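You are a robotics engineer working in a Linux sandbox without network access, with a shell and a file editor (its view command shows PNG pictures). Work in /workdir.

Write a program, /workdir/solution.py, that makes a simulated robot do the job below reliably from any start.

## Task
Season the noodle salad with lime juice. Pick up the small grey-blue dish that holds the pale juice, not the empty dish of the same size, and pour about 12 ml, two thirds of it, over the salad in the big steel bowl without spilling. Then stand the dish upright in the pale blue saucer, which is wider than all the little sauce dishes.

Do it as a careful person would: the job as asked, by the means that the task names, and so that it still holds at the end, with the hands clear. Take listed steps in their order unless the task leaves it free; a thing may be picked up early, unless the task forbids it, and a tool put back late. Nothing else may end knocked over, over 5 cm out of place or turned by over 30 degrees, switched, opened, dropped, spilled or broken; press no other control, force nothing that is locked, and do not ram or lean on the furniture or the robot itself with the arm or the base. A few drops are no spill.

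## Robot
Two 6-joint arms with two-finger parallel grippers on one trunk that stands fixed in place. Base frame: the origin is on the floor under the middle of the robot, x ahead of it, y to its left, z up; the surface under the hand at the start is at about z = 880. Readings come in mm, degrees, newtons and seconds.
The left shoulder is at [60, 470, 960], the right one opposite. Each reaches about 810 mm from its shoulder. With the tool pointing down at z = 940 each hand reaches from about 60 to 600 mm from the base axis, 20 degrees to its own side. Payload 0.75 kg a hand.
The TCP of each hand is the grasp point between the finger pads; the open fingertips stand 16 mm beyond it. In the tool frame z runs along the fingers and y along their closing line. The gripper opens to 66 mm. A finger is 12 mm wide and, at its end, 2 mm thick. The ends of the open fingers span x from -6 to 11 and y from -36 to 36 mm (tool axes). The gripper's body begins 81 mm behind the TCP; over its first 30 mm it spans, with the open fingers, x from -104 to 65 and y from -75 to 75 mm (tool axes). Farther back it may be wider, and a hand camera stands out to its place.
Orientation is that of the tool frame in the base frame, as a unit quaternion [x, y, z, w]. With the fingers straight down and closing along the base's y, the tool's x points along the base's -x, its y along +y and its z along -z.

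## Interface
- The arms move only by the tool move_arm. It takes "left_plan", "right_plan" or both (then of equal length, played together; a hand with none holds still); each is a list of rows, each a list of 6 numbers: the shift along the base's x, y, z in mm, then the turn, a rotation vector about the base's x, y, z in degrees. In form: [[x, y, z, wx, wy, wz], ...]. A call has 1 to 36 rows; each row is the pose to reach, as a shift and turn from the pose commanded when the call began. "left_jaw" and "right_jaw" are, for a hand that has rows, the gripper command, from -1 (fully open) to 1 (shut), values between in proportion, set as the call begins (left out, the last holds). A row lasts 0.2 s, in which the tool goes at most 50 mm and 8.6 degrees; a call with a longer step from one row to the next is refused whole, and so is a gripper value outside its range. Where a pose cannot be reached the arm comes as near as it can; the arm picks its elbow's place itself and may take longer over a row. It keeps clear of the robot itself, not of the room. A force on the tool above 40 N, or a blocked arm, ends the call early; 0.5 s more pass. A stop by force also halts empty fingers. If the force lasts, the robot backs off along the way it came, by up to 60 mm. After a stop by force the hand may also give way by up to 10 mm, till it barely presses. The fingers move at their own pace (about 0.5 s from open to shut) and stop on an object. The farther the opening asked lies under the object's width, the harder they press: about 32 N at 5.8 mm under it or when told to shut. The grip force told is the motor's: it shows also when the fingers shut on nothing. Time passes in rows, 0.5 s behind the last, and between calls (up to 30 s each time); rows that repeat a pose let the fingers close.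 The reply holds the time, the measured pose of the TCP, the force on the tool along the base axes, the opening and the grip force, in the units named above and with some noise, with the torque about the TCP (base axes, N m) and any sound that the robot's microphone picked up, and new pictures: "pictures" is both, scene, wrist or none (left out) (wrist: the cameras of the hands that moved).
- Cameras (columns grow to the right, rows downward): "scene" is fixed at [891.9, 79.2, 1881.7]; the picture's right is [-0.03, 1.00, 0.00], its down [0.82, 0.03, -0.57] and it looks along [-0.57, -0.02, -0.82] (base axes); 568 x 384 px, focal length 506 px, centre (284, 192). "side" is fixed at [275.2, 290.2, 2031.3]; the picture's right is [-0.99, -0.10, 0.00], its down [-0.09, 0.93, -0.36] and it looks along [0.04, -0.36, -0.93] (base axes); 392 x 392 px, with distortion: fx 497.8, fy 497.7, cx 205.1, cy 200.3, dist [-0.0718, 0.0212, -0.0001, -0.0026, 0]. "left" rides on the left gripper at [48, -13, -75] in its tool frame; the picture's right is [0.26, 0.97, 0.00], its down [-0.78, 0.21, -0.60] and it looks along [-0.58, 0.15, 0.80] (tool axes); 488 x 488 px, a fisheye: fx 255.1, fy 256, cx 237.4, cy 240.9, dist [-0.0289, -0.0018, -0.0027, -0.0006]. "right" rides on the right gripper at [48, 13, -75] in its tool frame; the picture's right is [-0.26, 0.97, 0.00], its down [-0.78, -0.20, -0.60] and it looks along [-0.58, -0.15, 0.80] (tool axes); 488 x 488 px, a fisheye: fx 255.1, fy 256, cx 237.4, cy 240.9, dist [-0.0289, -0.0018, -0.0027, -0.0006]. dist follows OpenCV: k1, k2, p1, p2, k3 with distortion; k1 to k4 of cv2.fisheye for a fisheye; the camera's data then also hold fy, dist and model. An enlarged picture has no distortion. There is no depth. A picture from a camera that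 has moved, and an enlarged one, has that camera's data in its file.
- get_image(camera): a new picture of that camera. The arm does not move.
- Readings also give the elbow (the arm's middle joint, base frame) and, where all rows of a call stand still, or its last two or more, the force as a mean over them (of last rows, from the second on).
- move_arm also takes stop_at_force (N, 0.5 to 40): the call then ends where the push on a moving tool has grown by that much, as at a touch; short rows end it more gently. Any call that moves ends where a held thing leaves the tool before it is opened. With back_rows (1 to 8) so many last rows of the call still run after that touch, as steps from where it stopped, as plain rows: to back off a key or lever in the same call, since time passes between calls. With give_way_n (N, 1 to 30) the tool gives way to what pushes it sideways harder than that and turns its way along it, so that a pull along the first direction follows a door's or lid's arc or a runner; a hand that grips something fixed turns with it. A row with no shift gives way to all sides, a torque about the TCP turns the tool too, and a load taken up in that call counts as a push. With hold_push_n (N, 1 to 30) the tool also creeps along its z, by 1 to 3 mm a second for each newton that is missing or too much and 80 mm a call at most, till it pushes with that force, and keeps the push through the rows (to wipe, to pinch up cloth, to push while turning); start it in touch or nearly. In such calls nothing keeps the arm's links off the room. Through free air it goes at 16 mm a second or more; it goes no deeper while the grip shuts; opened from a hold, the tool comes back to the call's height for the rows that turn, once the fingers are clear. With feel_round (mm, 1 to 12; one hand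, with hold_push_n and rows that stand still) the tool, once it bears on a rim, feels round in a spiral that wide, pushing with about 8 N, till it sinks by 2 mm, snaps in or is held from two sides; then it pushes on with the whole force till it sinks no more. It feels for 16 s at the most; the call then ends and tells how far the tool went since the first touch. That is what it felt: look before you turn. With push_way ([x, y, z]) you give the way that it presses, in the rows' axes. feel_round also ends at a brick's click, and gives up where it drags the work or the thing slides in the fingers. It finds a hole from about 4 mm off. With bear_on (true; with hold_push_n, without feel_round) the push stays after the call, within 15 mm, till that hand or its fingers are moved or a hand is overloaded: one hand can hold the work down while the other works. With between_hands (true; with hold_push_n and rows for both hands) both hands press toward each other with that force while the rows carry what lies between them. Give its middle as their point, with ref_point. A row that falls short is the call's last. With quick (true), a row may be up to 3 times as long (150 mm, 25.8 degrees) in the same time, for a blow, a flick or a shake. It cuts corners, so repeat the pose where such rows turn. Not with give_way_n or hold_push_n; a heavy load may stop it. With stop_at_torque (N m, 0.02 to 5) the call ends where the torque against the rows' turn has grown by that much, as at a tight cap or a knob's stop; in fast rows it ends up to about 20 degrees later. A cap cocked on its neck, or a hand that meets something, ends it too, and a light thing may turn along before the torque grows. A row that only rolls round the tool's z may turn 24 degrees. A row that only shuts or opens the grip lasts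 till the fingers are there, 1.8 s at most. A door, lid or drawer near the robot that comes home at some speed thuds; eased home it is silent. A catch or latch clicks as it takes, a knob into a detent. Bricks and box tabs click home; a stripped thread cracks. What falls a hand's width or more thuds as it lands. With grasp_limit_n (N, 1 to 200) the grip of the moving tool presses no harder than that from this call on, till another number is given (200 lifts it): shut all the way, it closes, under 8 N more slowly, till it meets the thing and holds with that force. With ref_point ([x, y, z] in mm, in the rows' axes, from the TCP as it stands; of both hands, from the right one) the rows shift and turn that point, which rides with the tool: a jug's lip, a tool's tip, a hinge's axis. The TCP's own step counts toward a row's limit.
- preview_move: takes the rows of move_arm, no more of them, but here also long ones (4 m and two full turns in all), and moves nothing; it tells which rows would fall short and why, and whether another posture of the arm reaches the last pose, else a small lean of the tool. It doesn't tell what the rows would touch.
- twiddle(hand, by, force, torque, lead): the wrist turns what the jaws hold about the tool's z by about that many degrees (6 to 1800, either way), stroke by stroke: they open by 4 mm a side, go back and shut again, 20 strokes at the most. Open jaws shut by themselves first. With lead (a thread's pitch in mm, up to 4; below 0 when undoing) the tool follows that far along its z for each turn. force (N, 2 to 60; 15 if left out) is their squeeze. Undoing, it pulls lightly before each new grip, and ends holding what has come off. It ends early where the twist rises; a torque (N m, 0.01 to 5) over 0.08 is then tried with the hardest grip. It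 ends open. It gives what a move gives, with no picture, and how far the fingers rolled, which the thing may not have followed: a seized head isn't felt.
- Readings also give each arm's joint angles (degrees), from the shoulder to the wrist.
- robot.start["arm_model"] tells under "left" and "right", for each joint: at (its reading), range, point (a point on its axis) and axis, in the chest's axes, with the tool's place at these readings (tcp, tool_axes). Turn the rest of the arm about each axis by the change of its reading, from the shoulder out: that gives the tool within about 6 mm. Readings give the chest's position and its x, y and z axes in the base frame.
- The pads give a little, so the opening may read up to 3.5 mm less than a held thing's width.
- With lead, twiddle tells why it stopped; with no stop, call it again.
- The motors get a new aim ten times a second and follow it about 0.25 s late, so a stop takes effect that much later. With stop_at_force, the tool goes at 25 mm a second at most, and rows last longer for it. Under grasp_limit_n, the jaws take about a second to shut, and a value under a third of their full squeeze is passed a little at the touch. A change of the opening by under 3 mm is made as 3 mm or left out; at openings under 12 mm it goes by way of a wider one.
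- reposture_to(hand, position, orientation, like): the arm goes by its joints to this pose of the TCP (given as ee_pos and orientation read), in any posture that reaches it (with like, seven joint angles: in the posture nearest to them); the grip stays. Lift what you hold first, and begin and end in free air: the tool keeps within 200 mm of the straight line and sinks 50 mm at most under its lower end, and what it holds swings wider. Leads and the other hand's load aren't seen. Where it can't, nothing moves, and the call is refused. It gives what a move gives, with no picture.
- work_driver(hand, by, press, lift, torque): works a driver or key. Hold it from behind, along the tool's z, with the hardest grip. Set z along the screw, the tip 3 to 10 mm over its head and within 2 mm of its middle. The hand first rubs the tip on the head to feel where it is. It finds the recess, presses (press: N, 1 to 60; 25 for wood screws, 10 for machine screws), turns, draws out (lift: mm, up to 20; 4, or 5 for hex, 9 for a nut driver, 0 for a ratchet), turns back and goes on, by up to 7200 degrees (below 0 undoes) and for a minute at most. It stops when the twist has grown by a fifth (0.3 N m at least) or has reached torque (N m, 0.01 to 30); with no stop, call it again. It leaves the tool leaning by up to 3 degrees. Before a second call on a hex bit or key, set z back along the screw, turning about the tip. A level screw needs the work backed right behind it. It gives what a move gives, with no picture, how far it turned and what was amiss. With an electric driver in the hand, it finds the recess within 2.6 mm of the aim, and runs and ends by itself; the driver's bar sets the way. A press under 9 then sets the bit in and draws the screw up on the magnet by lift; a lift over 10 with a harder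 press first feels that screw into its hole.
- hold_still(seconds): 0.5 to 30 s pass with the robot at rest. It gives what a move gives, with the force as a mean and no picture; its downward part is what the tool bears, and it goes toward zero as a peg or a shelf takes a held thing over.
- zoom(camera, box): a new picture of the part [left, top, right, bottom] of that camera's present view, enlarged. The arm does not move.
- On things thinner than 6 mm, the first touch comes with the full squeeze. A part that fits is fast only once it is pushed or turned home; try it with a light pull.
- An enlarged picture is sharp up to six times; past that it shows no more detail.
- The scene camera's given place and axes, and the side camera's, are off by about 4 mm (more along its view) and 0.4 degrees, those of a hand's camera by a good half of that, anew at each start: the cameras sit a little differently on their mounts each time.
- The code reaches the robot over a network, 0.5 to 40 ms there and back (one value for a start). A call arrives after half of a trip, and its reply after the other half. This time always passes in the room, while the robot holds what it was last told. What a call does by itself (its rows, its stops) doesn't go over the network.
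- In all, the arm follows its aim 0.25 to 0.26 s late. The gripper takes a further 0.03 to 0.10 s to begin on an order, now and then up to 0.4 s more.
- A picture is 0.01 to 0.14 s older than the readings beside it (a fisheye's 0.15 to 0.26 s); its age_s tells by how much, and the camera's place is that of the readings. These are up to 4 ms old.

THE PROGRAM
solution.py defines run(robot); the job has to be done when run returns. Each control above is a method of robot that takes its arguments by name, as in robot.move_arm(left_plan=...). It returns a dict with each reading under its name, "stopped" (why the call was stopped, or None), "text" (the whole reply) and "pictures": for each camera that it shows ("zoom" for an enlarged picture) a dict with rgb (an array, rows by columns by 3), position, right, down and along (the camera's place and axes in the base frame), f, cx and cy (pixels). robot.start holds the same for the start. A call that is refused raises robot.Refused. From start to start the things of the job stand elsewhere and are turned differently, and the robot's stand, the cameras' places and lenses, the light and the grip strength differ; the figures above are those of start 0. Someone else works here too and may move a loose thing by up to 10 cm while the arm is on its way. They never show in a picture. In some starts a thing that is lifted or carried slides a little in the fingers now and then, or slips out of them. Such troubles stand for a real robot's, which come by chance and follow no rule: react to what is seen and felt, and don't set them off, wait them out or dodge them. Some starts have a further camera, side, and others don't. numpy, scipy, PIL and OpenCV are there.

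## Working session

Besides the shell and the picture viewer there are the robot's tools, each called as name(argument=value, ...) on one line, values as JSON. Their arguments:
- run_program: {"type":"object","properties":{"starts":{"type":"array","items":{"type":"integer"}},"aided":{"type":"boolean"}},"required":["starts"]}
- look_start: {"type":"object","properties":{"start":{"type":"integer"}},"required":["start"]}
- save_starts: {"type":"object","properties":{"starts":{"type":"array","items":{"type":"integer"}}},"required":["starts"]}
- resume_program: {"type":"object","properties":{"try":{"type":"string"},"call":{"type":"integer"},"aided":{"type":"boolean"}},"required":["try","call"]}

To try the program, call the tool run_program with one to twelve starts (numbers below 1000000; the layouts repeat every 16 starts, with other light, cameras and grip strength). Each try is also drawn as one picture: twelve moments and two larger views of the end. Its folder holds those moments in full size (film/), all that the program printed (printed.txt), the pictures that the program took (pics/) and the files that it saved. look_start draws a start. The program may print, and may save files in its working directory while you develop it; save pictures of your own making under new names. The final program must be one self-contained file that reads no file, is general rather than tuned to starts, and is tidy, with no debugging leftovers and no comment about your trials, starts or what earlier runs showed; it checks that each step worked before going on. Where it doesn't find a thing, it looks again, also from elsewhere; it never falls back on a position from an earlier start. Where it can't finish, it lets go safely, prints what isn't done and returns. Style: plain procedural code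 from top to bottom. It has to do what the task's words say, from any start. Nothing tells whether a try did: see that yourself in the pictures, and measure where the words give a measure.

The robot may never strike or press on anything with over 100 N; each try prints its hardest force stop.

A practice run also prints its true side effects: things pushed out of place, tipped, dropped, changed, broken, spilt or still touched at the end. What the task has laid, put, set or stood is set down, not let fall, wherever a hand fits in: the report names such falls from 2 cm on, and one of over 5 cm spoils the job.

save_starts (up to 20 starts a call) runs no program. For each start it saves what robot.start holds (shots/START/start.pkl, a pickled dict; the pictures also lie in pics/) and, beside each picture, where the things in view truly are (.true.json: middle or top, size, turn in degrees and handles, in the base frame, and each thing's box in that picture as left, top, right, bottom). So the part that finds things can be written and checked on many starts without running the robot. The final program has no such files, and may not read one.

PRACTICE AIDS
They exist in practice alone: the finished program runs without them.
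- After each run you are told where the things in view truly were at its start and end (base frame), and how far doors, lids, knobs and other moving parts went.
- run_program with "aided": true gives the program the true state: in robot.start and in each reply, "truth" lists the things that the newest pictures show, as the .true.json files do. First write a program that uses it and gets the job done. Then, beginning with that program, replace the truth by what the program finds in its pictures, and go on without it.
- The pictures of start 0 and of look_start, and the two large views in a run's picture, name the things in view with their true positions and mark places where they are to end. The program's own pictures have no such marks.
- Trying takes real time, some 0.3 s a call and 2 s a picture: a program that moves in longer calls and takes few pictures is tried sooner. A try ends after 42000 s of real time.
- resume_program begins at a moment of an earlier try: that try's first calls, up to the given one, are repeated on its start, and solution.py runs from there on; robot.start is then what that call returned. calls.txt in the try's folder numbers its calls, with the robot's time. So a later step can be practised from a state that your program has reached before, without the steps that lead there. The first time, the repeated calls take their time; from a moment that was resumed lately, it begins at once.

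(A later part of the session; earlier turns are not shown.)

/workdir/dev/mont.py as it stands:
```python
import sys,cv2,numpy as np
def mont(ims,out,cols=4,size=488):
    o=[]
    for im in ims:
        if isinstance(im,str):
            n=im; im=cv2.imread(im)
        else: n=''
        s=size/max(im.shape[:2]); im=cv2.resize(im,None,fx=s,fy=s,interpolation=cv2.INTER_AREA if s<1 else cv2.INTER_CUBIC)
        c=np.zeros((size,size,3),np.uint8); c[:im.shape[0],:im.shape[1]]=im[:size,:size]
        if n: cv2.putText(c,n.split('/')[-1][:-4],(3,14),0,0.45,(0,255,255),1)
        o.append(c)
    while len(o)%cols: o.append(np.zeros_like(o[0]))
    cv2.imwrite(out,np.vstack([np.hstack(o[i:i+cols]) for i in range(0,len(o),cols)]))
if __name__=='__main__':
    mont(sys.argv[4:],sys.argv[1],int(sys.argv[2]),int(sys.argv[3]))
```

```bash
cd /workdir && ls src dev runs && cat src/a_head.py src/b_geo.py src/c_motion.py
```

```text
dev:
cal.py
e1.py
e2.py
e2f.py
e3.py
e4.py
e5.py
e6.py
fit.py
geo.py
geo_body.py
kin.py
lib0.py
m.png
m_left0.png
m_left1.png
m_right0.png
m_right1.png
m_scene0.png
m_scene1.png
m_side0.png
m_side1.png
mont.py
motion.py
p.png
summ.py
u.py
v1.py
v10.py
v11.py
v12.py
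v13.py
v2.py
v3.py
v4.py
v5.py
v6.py
v7.py
v8.py
v9.py
w1.py
w10.py
w11.py
w12.py
w2.py
w3.py
w4.py
w5.py
w6.py
w7.py
w8.py
w9.py

runs:
002_start0
003_start0
004_start0
005_start0
006_start0
007_start0
007_start1
007_start10
007_start13
007_start2
007_start27
007_start28
007_start6
008_start0
008_start2
008_start3
008_start5
009_start5

src:
a_head.py
b_geo.py
c_motion.py
d_cam.py
e_fit.py
f_juice.py
z_x1.py
z_x2.py
"""Pour two thirds of the lime juice over the salad and stand the dish in the saucer.

Lengths are in mm, angles in degrees, volumes in ml. The right arm does the job. Its readings
are some degrees off, so each thing is measured with the wrist camera just before it is needed.
"""
import cv2
import numpy as np
from scipy.ndimage import gaussian_filter, map_coordinates
from scipy.optimize import least_squares
from scipy.spatial.transform import Rotation as Rot
import pickle  #D

UP = np.array([0.0, 0.0, 1.0])
DOWN = Rot.from_quat([0, 1, 0, 0])
COUNTER = 880.0
ROUND = np.linspace(0, 2 * np.pi, 120, endpoint=False)

# Rims: radius of the lip's middle, its half thickness, its height, and the wall's lean.
DISH = {"radius": 31.8, "lip": 1.4, "height": 25.7, "flare": 28}
SAUCER = {"radius": 45.6, "lip": 1.4, "height": 20.0, "flare": 45}
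BOWL = {"radius": 137.0, "lip": 2.0, "height": 96.0, "flare": 40}

# The dish's inner face: depth under the rim at each radius.
INSIDE_RADIUS = [0, 19, 21.2, 23.1, 26.7, 30.2]
INSIDE_DEPTH = [19.6, 19.4, 18.4, 15.4, 7.7, 0]

# Front inner corner of an open fingertip and the middle line of the fingers, in tool axes.
TIP = np.array([7.5, 33.1, 16.0])
FINGER_X = 2.5
WALL_LEAN = 25
PINCH_DEPTH = 13.5

JOINTS = [0, 1, 3, 4, 5, 6]
FRICTION = np.array([0.15, 0.85, 0.35, 0.2, 0.25, 0.2])
LOG = []  #D


def keep(tag, data):  #D
    LOG.append((tag, data))  #D
    return data  #D
#D
#D
class Trouble(Exception):
    """A step that cannot be finished."""


# ---------------------------------------------------------------- geometry

def unit(v):
    v = np.asarray(v, float)
    return v / np.linalg.norm(v, axis=-1, keepdims=True)


def level(v, up=UP):
    """The direction of v within the plane square to up."""
    return unit(v - up * (v @ up))


def angle(a, b):
    return np.degrees(np.arccos(np.clip(unit(a) @ unit(b), -1, 1)))


def turn(axis, degrees):
    return Rot.from_rotvec(unit(axis) * np.radians(degrees))


def frame(up, ahead):
    ahead = level(ahead, up)
    return Rot.from_matrix(np.c_[ahead, np.cross(up, ahead), up])


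def across(n):
    """Two unit vectors square to n and to each other."""
    u = unit(np.cross(n, np.eye(3)[np.argmin(np.abs(n[:2]))]))
    return u, np.cross(n, u)


def spokes(n):
    u, v = across(n)
    return np.cos(ROUND)[:, None] * u + np.sin(ROUND)[:, None] * v


def pose(reading):
    return np.array(reading["right_ee_pos"], float), Rot.from_quat(reading["right_orientation"])


def pose_gap(p, R, p0, R0):
    return np.r_[p - p0, np.degrees((R * R0.inv()).as_rotvec())]


# ---------------------------------------------------------------- motion

def forward(model, q):
    """Tool position, orientation and Jacobian (per degree) at joint angles q."""
    spin, shift, axes = np.eye(3), np.zeros(3), []
    for reading, j in zip(q, JOINTS):
        axis, point = unit(model["axis"][j]), np.array(model["point"][j], float)
        axes.append((spin @ axis, spin @ point + shift))
        step = cv2.Rodrigues(axis * np.radians(reading - model["at"][j]))[0]
        spin, shift = spin @ step, spin @ (point - step @ point) + shift
    tcp = spin @ model["tcp"] + shift
    a, o = np.array(axes).transpose(1, 0, 2)
    jacobian = np.hstack([np.radians(np.cross(a, tcp - o)), a]).T
    return tcp + model["chest"], Rot.from_matrix(spin @ np.array(model["tool_axes"]).T), jacobian


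def inverse(model, p, R, q):
    """Joint angles near q for a tool pose, and whether they reach it."""
    for _ in range(40):
        p0, R0, jacobian = forward(model, q)
        gap = pose_gap(p, R, p0, R0)
        if np.abs(gap).max() < 0.01:
            break
        step = np.linalg.solve(jacobian.T @ jacobian + 0.003 * np.eye(6), jacobian.T @ gap)
        q = q + step / max(1, np.abs(step).max() / 15)
    low, high = np.array(model["range"])[JOINTS].T
    return q, np.abs(gap).max() < 0.5 and bool(np.all((q > low + 3) & (q < high - 3)))


def joints(arm):
    readings = np.array(arm["now"]["right_joint angles"], float)[JOINTS]
    return inverse(arm["model"], *pose(arm["now"]), readings)[0]


def new_arm(robot):
    start = robot.start
    model = dict(start["arm_model"]["right"], chest=np.array(start["chest position"], float))
    return {"robot": robot, "model": model, "now": start, "aim": pose(start), "sag": np.zeros(6),
            "shoulder": model["chest"] + model["point"][1], "camera_shift": np.zeros(3)}


def follow(arm, path, hold, **options):
    """Run through tool poses, one a row, leading each joint by its friction and its sag."""
    model = arm["model"]
    q = first = mark = joints(arm)
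    lead = inverse(model, *arm["aim"], q)[0] - q
    rows, way = [], np.zeros(6)
    for p, R in path + path[-1:] * hold:
        q, reached = inverse(model, p, R, q)
        if not reached:
            raise Trouble("a pose is out of the arm's reach")
        moved = np.abs(q - mark) > 0.06
        way, mark = np.where(moved, np.sign(q - mark), way), np.where(moved, q, mark)
        wanted = np.where(way != 0, arm["sag"] + way * FRICTION, lead)
        lead = lead + np.clip(wanted - lead, -0.7 * FRICTION, 0.7 * FRICTION)
        rows.append(pose_gap(*forward(model, q + lead)[:2], *arm["aim"]))
    arm["now"] = arm["robot"].move_arm(right_plan=np.array(rows).tolist(), **options)
    if arm["now"]["stopped"]:
        arm["aim"] = pose(arm["now"])
        return
    arm["aim"] = forward(model, q + lead)[:2]
    real = joints(arm)
    lag = q + lead - real
    sag = np.where(way * (real - first) > 0.15, 0.2 * arm["sag"] + 0.8 * (lag - way * FRICTION), arm["sag"])
    arm["sag"] = np.clip(np.clip(sag, lag - FRICTION, lag + FRICTION), -3, 3)
    keep("trace", (q, real - first, way, lag, real - q))  #D


def move(arm, p, R, speed=150, spin=30, point=np.zeros(3), hold=2, **options):
    """Ease to a pose, the given tool point going straight; speeds are peaks. False if stopped."""
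    p0, R0 = pose(arm["now"])
    swing = (R * R0.inv()).as_rotvec()
    begin, end = p0 + R0.apply(point), p + R.apply(point)
    seconds = 1.6 * max(np.linalg.norm(end - begin) / speed, np.degrees(np.linalg.norm(swing)) / spin)
    rows = max(3, int(np.ceil(seconds / 0.2)))
    parts = int(np.ceil(rows / (36 - hold)))
    rows = int(np.ceil(rows / parts))
    ease = 0.5 - 0.5 * np.cos(np.pi * np.arange(1, rows + 1) / rows)
    for part in range(parts):
        path = []
        for s in (part + ease) / parts:
            Rs = Rot.from_rotvec(swing * s) * R0
            path.append((begin + s * (end - begin) - Rs.apply(point), Rs))
        follow(arm, path, hold, **options)
        if arm["now"]["stopped"]:
            break
    r = arm["now"]  #D
    keep("note", f"t {r['time_s']} move {np.round(p, 1)} err {np.round(pose_gap(*pose(r), p, R), 1)} F {r['right_ft_force']} w {r['right_grip_width']} {r['stopped'] or ''}")  #D
    return not arm["now"]["stopped"]


def settle(arm, p, R, within, **options):
    """Move to a pose and correct until the reading is near it. False if stopped."""
    for _ in range(4):
        if not move(arm, p, R, **options):
            return False
        if np.linalg.norm(pose(arm["now"])[0] - p) < within:
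            break
    return True


def set_jaws(arm, opening, rows=3, **options):
    """Ask for an opening of the fingers with the arm at rest, and return the opening read."""
    arm["now"] = arm["robot"].move_arm(right_plan=[[0] * 6] * rows, right_jaw=1 - opening / 33, **options)
    if arm["now"]["stopped"]:
        arm["aim"] = pose(arm["now"])
    r = arm["now"]  #D
    keep("note", f"t {r['time_s']} jaws {opening} {options} w {r['right_grip_width']} f {r['right_grip_force']} p {r['right_ee_pos']} {r['stopped'] or ''}")  #D
    return arm["now"]["right_grip_width"]
```

```bash
cd /workdir && cat src/d_cam.py src/e_fit.py src/f_juice.py
```

```text
# ---------------------------------------------------------------- cameras

def project(cam, points):
    local = (np.atleast_2d(points) - cam["position"]) @ np.array([cam["right"], cam["down"], cam["along"]]).T
    x, y, z = local.T
    if cam.get("model") == "fisheye":
        r = np.hypot(x, y) + 1e-9
        t = np.arctan2(r, z)
        gain = t * np.polyval([*cam["dist"][::-1], 1], t * t) / r
        x, y = x * gain, y * gain
    else:
        x, y = x / np.maximum(z, 1), y / np.maximum(z, 1)
        if cam.get("dist") is not None:
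            k1, k2, p1, p2, k3 = cam["dist"]
            r2 = np.minimum(x * x + y * y, 1.5)
            gain = np.polyval([k3, k2, k1, 1], r2)
            x, y = (x * gain + 2 * p1 * x * y + p2 * (r2 + 2 * x * x),
                    y * gain + 2 * p2 * x * y + p1 * (r2 + 2 * y * y))
    return np.c_[cam["cx"] + cam["f"] * x, cam["cy"] + cam.get("fy", cam["f"]) * y]


def sample(image, uv):
    return map_coordinates(image, [uv[..., 1], uv[..., 0]], order=1, mode="nearest")


def placed(arm, cam, name):
    """A picture's data, with the wrist camera's place corrected."""
    cam = dict(cam, name=name)
    shift = pose(arm["now"])[1].apply(arm["camera_shift"]) if name == "right" else 0
    cam["position"] = np.array(cam["position"], float) + shift
    return cam


def look(arm, name="right", tag="look"):
    reply = arm["robot"].get_image(camera=name)
    keep(tag, dict(placed(arm, reply["pictures"][name], name), state=arm["now"], truth=reply.get("truth")))  #D
    return placed(arm, reply["pictures"][name], name)


def close_up(arm, cam, centre, radius, tag="zoom"):
    """An enlarged picture round a point of the camera's present view, or None if it is out of view."""
    height, width = cam["rgb"].shape[:2]
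    uv = project(cam, centre + radius * spokes(unit(centre - cam["position"])))
    middle, half = (uv.min(0) + uv.max(0)) / 2, np.ptp(uv, axis=0).max() / 2
    box = np.clip(np.r_[middle - half, middle + half], 0, [width, height] * 2).round().astype(int)
    if min(box[2:] - box[:2]) < max(half, 8):
        return None
    reply = arm["robot"].zoom(camera=cam["name"], box=box.tolist())
    keep(tag, dict(placed(arm, reply["pictures"]["zoom"], cam["name"]), state=arm["now"], truth=reply.get("truth")))  #D
    return placed(arm, reply["pictures"]["zoom"], cam["name"])


def in_tool(arm, cam):
    """The same picture with its camera given in tool axes."""
    p, R = pose(arm["now"])
    axes = {key: R.inv().apply(cam[key]) for key in ("right", "down", "along")}
    return dict(cam, position=R.inv().apply(cam["position"] - p), **axes)


def find_tip(cam, side):
    """Where the front inner corner of an open finger appears on the plane of the tips, and how well."""
    grain = 0.2
    x, y = np.meshgrid(np.arange(-18, 18, grain) + TIP[0], side * (np.arange(-16, 16, grain) + TIP[1]), indexing="ij")
    uv = project(cam, np.c_[x.ravel(), y.ravel(), np.full(x.size, TIP[2])]).reshape(*x.shape, 2)
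    patch = sample(cam["rgb"].max(2).astype(np.float32), uv)
    dark, light = np.percentile(patch, [10, 70])
    patch = np.clip((patch - dark) / max(light - dark, 30), 0.2, 0.6)
    a, b = np.meshgrid(np.arange(-30, 16) * grain, np.arange(-15, 31) * grain, indexing="ij")
    corner = 1 - ((b >= 0) & (a <= -0.25 * np.maximum(b - 2, 0))).astype(np.float32)
    match = cv2.matchTemplate(patch.astype(np.float32), corner, cv2.TM_CCOEFF_NORMED)
    i, j = np.unravel_index(match.argmax(), match.shape)
    return np.array([x[i + 30, j + 15] + grain / 2, y[i + 30, j + 15] - side * grain / 2, TIP[2]]), match[i, j]


def calibrate(arm, cam):
    """Correct the wrist camera's place by the open fingertips. False if they don't stand out."""
    cam = in_tool(arm, cam)
    (a, score_a), (b, score_b) = find_tip(cam, -1), find_tip(cam, 1)
    shift = TIP * [1, 0, 1] - 2 * TIP[1] / (b[1] - a[1]) * ((a + b) / 2 - cam["position"]) - cam["position"]
    keep("note", f"calibrate {shift.round(1)} {score_a:.2f} {score_b:.2f} {a[0] - b[0]:.1f}")  #D
    if min(score_a, score_b) < 0.9 or abs(a[0] - b[0]) > 2 or np.linalg.norm(shift) > 14:
        return False
    arm["camera_shift"] = arm["camera_shift"] + shift
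    return True


# ---------------------------------------------------------------- rims

def tints(cam):
    """Log colour ratios of a picture and a mask of what is too dark or off its edge to use."""
    if "tints" not in cam:
        rgb = cv2.GaussianBlur(cam["rgb"].astype(np.float32), (0, 0), 1.0)
        red, green, blue = np.log(rgb + 6).transpose(2, 0, 1)
        bright = rgb.max(2)
        dark = (bright < 0.36 * np.percentile(bright, 85)).astype(np.uint8)
        dark[:2] = dark[-2:] = dark[:, :2] = dark[:, -2:] = 1
        cam["tints"] = {"blue": blue - red, "green": green - blue, "light": green,
                        "dark": cv2.dilate(dark, np.ones((5, 5))).astype(np.float32)}
    return cam["tints"]


def seek_edges(cam, points, reach, margin):
    """Round a rim, the nearest edges where blue ends or brightness jumps: pixels, normals, px per mm, strength."""
    uv = project(cam, points)
    along = np.roll(uv, -1, 0) - np.roll(uv, 1, 0)
    normal = unit(np.c_[along[:, 1], -along[:, 0]])
    normal *= np.sign(np.sum((uv - uv.mean(0)) * normal))
    side = unit(np.cross(points - cam["position"], np.roll(points, -1, 0) - np.roll(points, 1, 0)))
    scale = np.abs(np.sum((project(cam, points + side) - uv) * normal, 1)) + 1e-6
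    step = max(reach / 24, 0.25 / np.median(scale))
    offsets = np.arange(-32, 33) * step
    grid = uv[:, None] + ((offsets + margin) * scale[:, None])[..., None] * normal[:, None]
    blue, light = (7.5 * gaussian_filter(sample(tints(cam)[name], grid), (0.7, 3), (0, 1), mode=("wrap", "nearest"))
                   for name in ("blue", "light"))
    edge = np.maximum(-blue, 0) + LW * np.abs(light)
    inner = np.roll(sample(tints(cam)["dark"], grid), SH, axis=1)
    edge[inner > 0.1] = 0
    best = np.clip((np.minimum(edge, 0.2 + 0.02 * edge) * np.exp(-0.5 * (offsets / reach) ** 2)).argmax(1), 1, 63)
    rows = np.arange(len(points))
    before, peak, after = edge[rows, best - 1], edge[rows, best], edge[rows, best + 1]
    fine = np.clip(0.5 * (before - after) / np.minimum(before - 2 * peak + after, -1e-9), -1, 1)
    found = uv + ((offsets[best] + fine * step) * scale)[:, None] * normal
    return found, normal, scale, np.where((before > 0) & (after > 0), peak, 0)


def misses(cam, points, edges):
    found, normal, scale, _ = edges
    return np.sum((project(cam, points) - found) * normal, 1) / scale


def fit_rim(cam, shape, centre, axis, reaches, stiff=0.3, prior=None):
    """Fit a vessel's rim to a picture: centre, axis, and the share of the rim in view that agrees."""
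    (u, v), ring = across(axis), spokes(axis)

    def rim(x):
        n = unit(axis + np.radians(x[3]) * u + np.radians(x[4]) * v)
        return x[:3] + shape["radius"] * unit(ring - np.outer(ring @ n, n)), n

    def costs(x):
        points, n = rim(x)
        known = prior(x[:3], n) if prior else np.r_[stiff * x[3:], 0.02 * (x[:3] - centre)]
        return np.r_[np.sqrt(trust) * misses(cam, points, edges) / spread, known]

    x = np.r_[centre, 0.0, 0.0]
    for reach in reaches:
        points, n = rim(x)
        edges = seek_edges(cam, points, reach, shape["lip"])
        sight = cam["position"] - points
        clear = np.sum(sight * ring, 1) < np.tan(np.radians(shape["flare"])) * (sight @ n)
        seen = sample(tints(cam)["dark"], project(cam, points)) < 0.1
        weight = np.clip(edges[3] / 0.06, 0, 1) * np.where(clear, 1, 0.15) * seen
        spread = max(reach / 6, 0.15)
        for slack in (3, 1, 1):
            trust = weight / (1 + (misses(cam, rim(x)[0], edges) / (slack * spread)) ** 2)
            x = least_squares(costs, x, max_nfev=4).x
    points, n = rim(x)
    agree = (np.abs(misses(cam, points, edges)) < 2.5 * spread) & (edges[3] > 0.02)
    return x[:3], n, np.sum(agree & clear & seen) / max(np.sum(clear & seen), 45)


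# ---------------------------------------------------------------- juice

def dish_inside(centre, axis):
    """An even grid of points on the dish's inner face, and the area each covers seen along the axis."""
    grain = 0.35
    x, y = np.meshgrid(*[np.arange(-31, 31, grain)] * 2)
    keep = np.hypot(x, y) < INSIDE_RADIUS[-1]
    x, y = x[keep], y[keep]
    u, v = across(axis)
    depth = np.interp(np.hypot(x, y), INSIDE_RADIUS, INSIDE_DEPTH)
    return centre + np.outer(x, u) + np.outer(y, v) - np.outer(depth, axis), grain ** 2


def measure_juice(cam, centre, axis):
    """The volume under the juice's edge on the dish's inner face, and how clearly that edge shows."""
    points, area = dish_inside(centre, axis)
    sight = cam["position"] - points
    at_rim = points + sight * (((centre - points) @ axis) / (sight @ axis))[:, None]
    uv = project(cam, points)
    seen = (np.linalg.norm(at_rim - centre, axis=1) < INSIDE_RADIUS[-1] - 1) & (sample(tints(cam)["dark"], uv) < 0.1)
    if seen.sum() < 2000:
        return 0.0, 0.0
    heights, green = points[seen, 2], sample(tints(cam)["green"], uv[seen])
    marks = np.arange(*np.percentile(heights, [2, 98]), 0.1)
    near = np.exp(-0.5 * ((heights - marks[:, None]) / 0.9) ** 2)
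    below, above = near * (heights < marks[:, None]), near * (heights >= marks[:, None])
    step = below @ green / (below.sum(1) + 10) - above @ green / (above.sum(1) + 10)
    surface = marks[step.argmax()]
    return np.maximum(surface - points[:, 2], 0).sum() * area / axis[2] / 1000, step.max()
```

```bash
cd /workdir && cat src/z_x1.py; cat dev/u.py; cat dev/w6.py
```

```text
def thing(r, name):
    t = r['truth']
    if isinstance(t, dict): t = t.get('things', t)
    for a in t:
        if name in a['name']: return a
def pinch_pose(centre, axis, side, back=0.0):
    side, lean = level(side, axis), np.radians(WALL_LEAN)
    z, y = -np.cos(lean) * axis - np.sin(lean) * side, np.sin(lean) * axis - np.cos(lean) * side
    R = Rot.from_matrix(np.c_[np.cross(y, z), y, z])
    return centre + (DISH["radius"] - 0.4) * side + R.apply([-FINGER_X, 0, PINCH_DEPTH - TIP[2] - back]), R
def held(arm, tag, Ct, nt, fit=True):
    c = look(arm, tag=tag); p, R = pose(arm['now'])
    z = in_tool(arm, close_up(arm, c, p + R.apply(Ct), 42, tag + '_z'))
    if fit:
        Ct, nt, q = fit_rim(z, DISH, Ct, nt, (3, 1.5, .8))
        keep('note', f'held {tag} {Ct.round(1)} {nt.round(3)} {q:.2f}')
    return Ct, nt
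def above(arm, tag, Ct):
    p, R = pose(arm['now'])
    if 'side' in arm['robot'].start['pictures']:
        close_up(arm, dict(arm['robot'].start['pictures']['side'], name='side'), p + R.apply(Ct), 55, tag + '_s')
def job(robot):
    r = keep('start', robot.start); arm = new_arm(robot)
    D = np.array(thing(r, 'lime juice')['centre']); B = np.array(thing(r, 'steel')['centre']); S = B + [195, -289, -29]
    way, lipz = OPT(D)
    keep('note', f'way {way} lip {lipz}')
    move(arm, np.array([B[0] + 20, B[1] - 235, 1070]), DOWN)
    c = look(arm, tag='cal'); calibrate(arm, c)
    e = level(D - B); C = D + [0, 0, 13]; n = UP
    p, R = pinch_pose(C, n, e, 100); move(arm, p + R.apply([-25, 0, 0]), R, right_jaw=0.35)
    c = look(arm, tag='far'); z = close_up(arm, c, C, 70, 'far_z')
    C, n, q = fit_rim(z, DISH, C, n, (20, 14, 10, 6, 3, 1.5, .8)); keep('note', f'dish {C.round(1)} {n.round(3)} {q:.2f}')
    for back in (55, 28):
        move(arm, *pinch_pose(C, n, e, back), speed=60)
        c = look(arm, tag='near'); z = close_up(arm, c, C, 42, 'near_z')
        C, n, q = fit_rim(z, DISH, C, n, (6, 3, 1.5, .8)); keep('note', f'dish {C.round(1)} {n.round(3)} {q:.2f}')
    settle(arm, *pinch_pose(C, n, e, 8), 1.5, speed=30)
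    settle(arm, *pinch_pose(C, n, e), 1.2, speed=20)
    up = n; p, R = pose(arm['now']); Ct, nt = R.inv().apply(C - p), R.inv().apply(n)
    Ct, nt = held(arm, 'open', Ct, nt)
    for f in (3, 7, 15, 30):
        set_jaws(arm, 0, 8 if f == 3 else 3, grasp_limit_n=f)
    Ct, nt = held(arm, 'shut', Ct, nt)
    p, R = pose(arm['now'])
    move(arm, p + 15 * up, R, speed=15); Ct, nt = held(arm, 'lift1', Ct, nt)
    R = frame(up, e) * frame(nt, [0, -1, 0] * np.ones(3)).inv()
    move(arm, np.r_[(p + 125 * up)], R, speed=50); Ct, nt = held(arm, 'lift2', Ct, nt)
    e = level(arm['shoulder'] - B)
    R0 = frame(up, e) * frame(nt, np.array([0, -1., 0])).inv()
    d = level(R0.apply([way, 0, 0]), up); Lt = Ct + 31.8 * R0.inv().apply(d)
    zoff = C[2] - 905.7
    L = np.r_[B[:2], lipz + zoff] + 30 * e - 10 * d
    move(arm, np.r_[L[:2], 1025 + zoff] - R0.apply(Lt), R0, speed=90, spin=20)
    held(arm, 'over', Ct, nt, False); above(arm, 'over', Ct)
    def tilt(a, dz=0, spin=6, hold=8):
        R = turn(np.cross(up, d), a) * R0
        move(arm, L + [0, 0, dz] - R.apply(Lt), R, speed=40, spin=spin, point=Lt, hold=hold)
        held(arm, 't%d' % a, Ct, nt, False); above(arm, 't%d' % a, Ct)
    tilt(0, 20)
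    tilt(12, 6)
    for a in (18, 22, 25, 28, 31, 34): tilt(a, spin=3, hold=12)
    tilt(0, 25, 10)
    p, R = pose(arm['now']); move(arm, np.r_[p[:2], 1030], R, speed=60)
    held(arm, 'after', Ct, nt, False); above(arm, 'after', Ct)
    e = level(arm['shoulder'] - S)
    R = frame(up, e) * frame(nt, np.array([0, -1., 0])).inv()
    move(arm, np.r_[S[:2], 1025] + 40 * e + R.apply([-60, 0, 0]) - R.apply(Ct), R, speed=120, spin=25)
    c = look(arm, tag='saucer'); z = close_up(arm, c, S, 90, 'saucer_z')
    S, n, q = fit_rim(z, SAUCER, S, up, (20, 14, 10, 6, 3, 1.5, .8)); keep('note', f'saucer {S.round(1)} {n.round(3)} {q:.2f}')
    R = frame(n, e) * frame(nt, np.array([0, -1., 0])).inv()
    move(arm, S + 60 * n + R.apply([-45, 0, 0]) - R.apply(Ct), R, speed=80)
    c = look(arm, tag='saucer2'); z = close_up(arm, c, S, 60, 'saucer2_z')
    S, n, q = fit_rim(z, SAUCER, S, n, (6, 3, 1.5, .8)); keep('note', f'saucer {S.round(1)} {n.round(3)} {q:.2f}')
    Ct, nt = held(arm, 'pre', Ct, nt)
    R = frame(n, e) * frame(nt, np.array([0, -1., 0])).inv()
    for h in (35, 18):
        settle(arm, S + h * n - R.apply(Ct), R, 2, speed=40)
    for h in (14, 11, 9, 7):
        move(arm, S + h * n - R.apply(Ct), R, speed=10)
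        held(arm, 'down%d' % h, Ct, nt, False)
    set_jaws(arm, 14, 6, grasp_limit_n=5)
    p, R = pose(arm['now']); move(arm, p + R.apply([0, 0, -30]), R, speed=25)
    held(arm, 'free', Ct + [0, 0, 30], nt)
    move(arm, p + R.apply([0, 0, -30]) + [0, 0, 100], R)
    close_up(arm, dict(r['pictures']['scene'], name='scene'), S, 70, 'end_sc')
    close_up(arm, dict(r['pictures']['side'], name='side'), S, 60, 'end_s')
    close_up(arm, dict(r['pictures']['side'], name='side'), B, 180, 'end_bowl')
def OPT(D):
    return (1 if D[1] < -215 else -1), 958
def run(robot):
    try:
        job(robot)
    except Exception as x:
        import traceback; traceback.print_exc()
    pickle.dump(LOG, open('log.pkl', 'wb'))
import sys,pickle,glob; sys.path.insert(0,'/workdir/dev')
from mont import mont
import numpy as np
for f in sorted(glob.glob('/workdir/src/[a-y]_*.py')): exec(open(f).read())
np.set_printoptions(suppress=True,linewidth=200,precision=2)
def load(run,s): return pickle.load(open(f'/workdir/runs/{int(run):03d}_start{s}/log.pkl','rb'))
def thing(r, name):
    t = r['truth']
    if t is None: return None
    if isinstance(t, dict): t = t.get('things', t)
    for a in t:
        if name in a['name']: return a
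def tool(c): return in_tool({'now':c['state']},c)
def bgr(c): return np.ascontiguousarray(c['rgb'][...,::-1])
def lab(im,t):
    im=im.copy(); cv2.putText(im,t,(4,22),0,.8,(255,0,255),2); return im
if __name__=='__main__':
    for t,c in load(sys.argv[1],sys.argv[2]):
        if t=='note': print(c)
        elif isinstance(c,dict) and c.get('name')=='right' and not t.endswith('_z') and c.get('truth'):
            d=thing(c,'lime')
            if d: print('     truth',t,d['centre'],d['tilt'],d['foot_top_z'])
from u import *
o=[]
for s in (0,2,5):
  print(s); L=load(8,s); B=np.array(thing(L[0][1],'steel')['centre'])+[0,0,47]; C,n=B,UP
  for t,c in L:
    if t in('over','t0','t12','t18','t25','t34','after'):
        d=thing(c,'lime'); p,R=pose(c['state']); nd=R.apply([0,.44,-.898]); D=p+R.apply([2.5,27,15.3])-12.2*nd
        C,n,q=fit_rim(c,BOWL,C,n,(14,10,6,3,2,1.2) if t=='over' else (6,3,2,1.2))
        F=frame(n,np.array([1.,0,0])); rel=F.inv().apply(D-C)
        print('  ',t,(rel-(d['centre']-B)).round(1),d['tilt'],round(angle(nd,n),1),round(q,2),C,np.degrees(n[:2]))
        im=bgr(c).copy()
        for u in project(c,C+139*spokes(n))[::2]: cv2.circle(im,tuple(u.round().astype(int).tolist()),1,(0,255,0),-1)
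        if t in('over','t12','t25','t34'): o.append(lab(im,f'{s} {t}'))
mont(o,'m.png',4,488)
```

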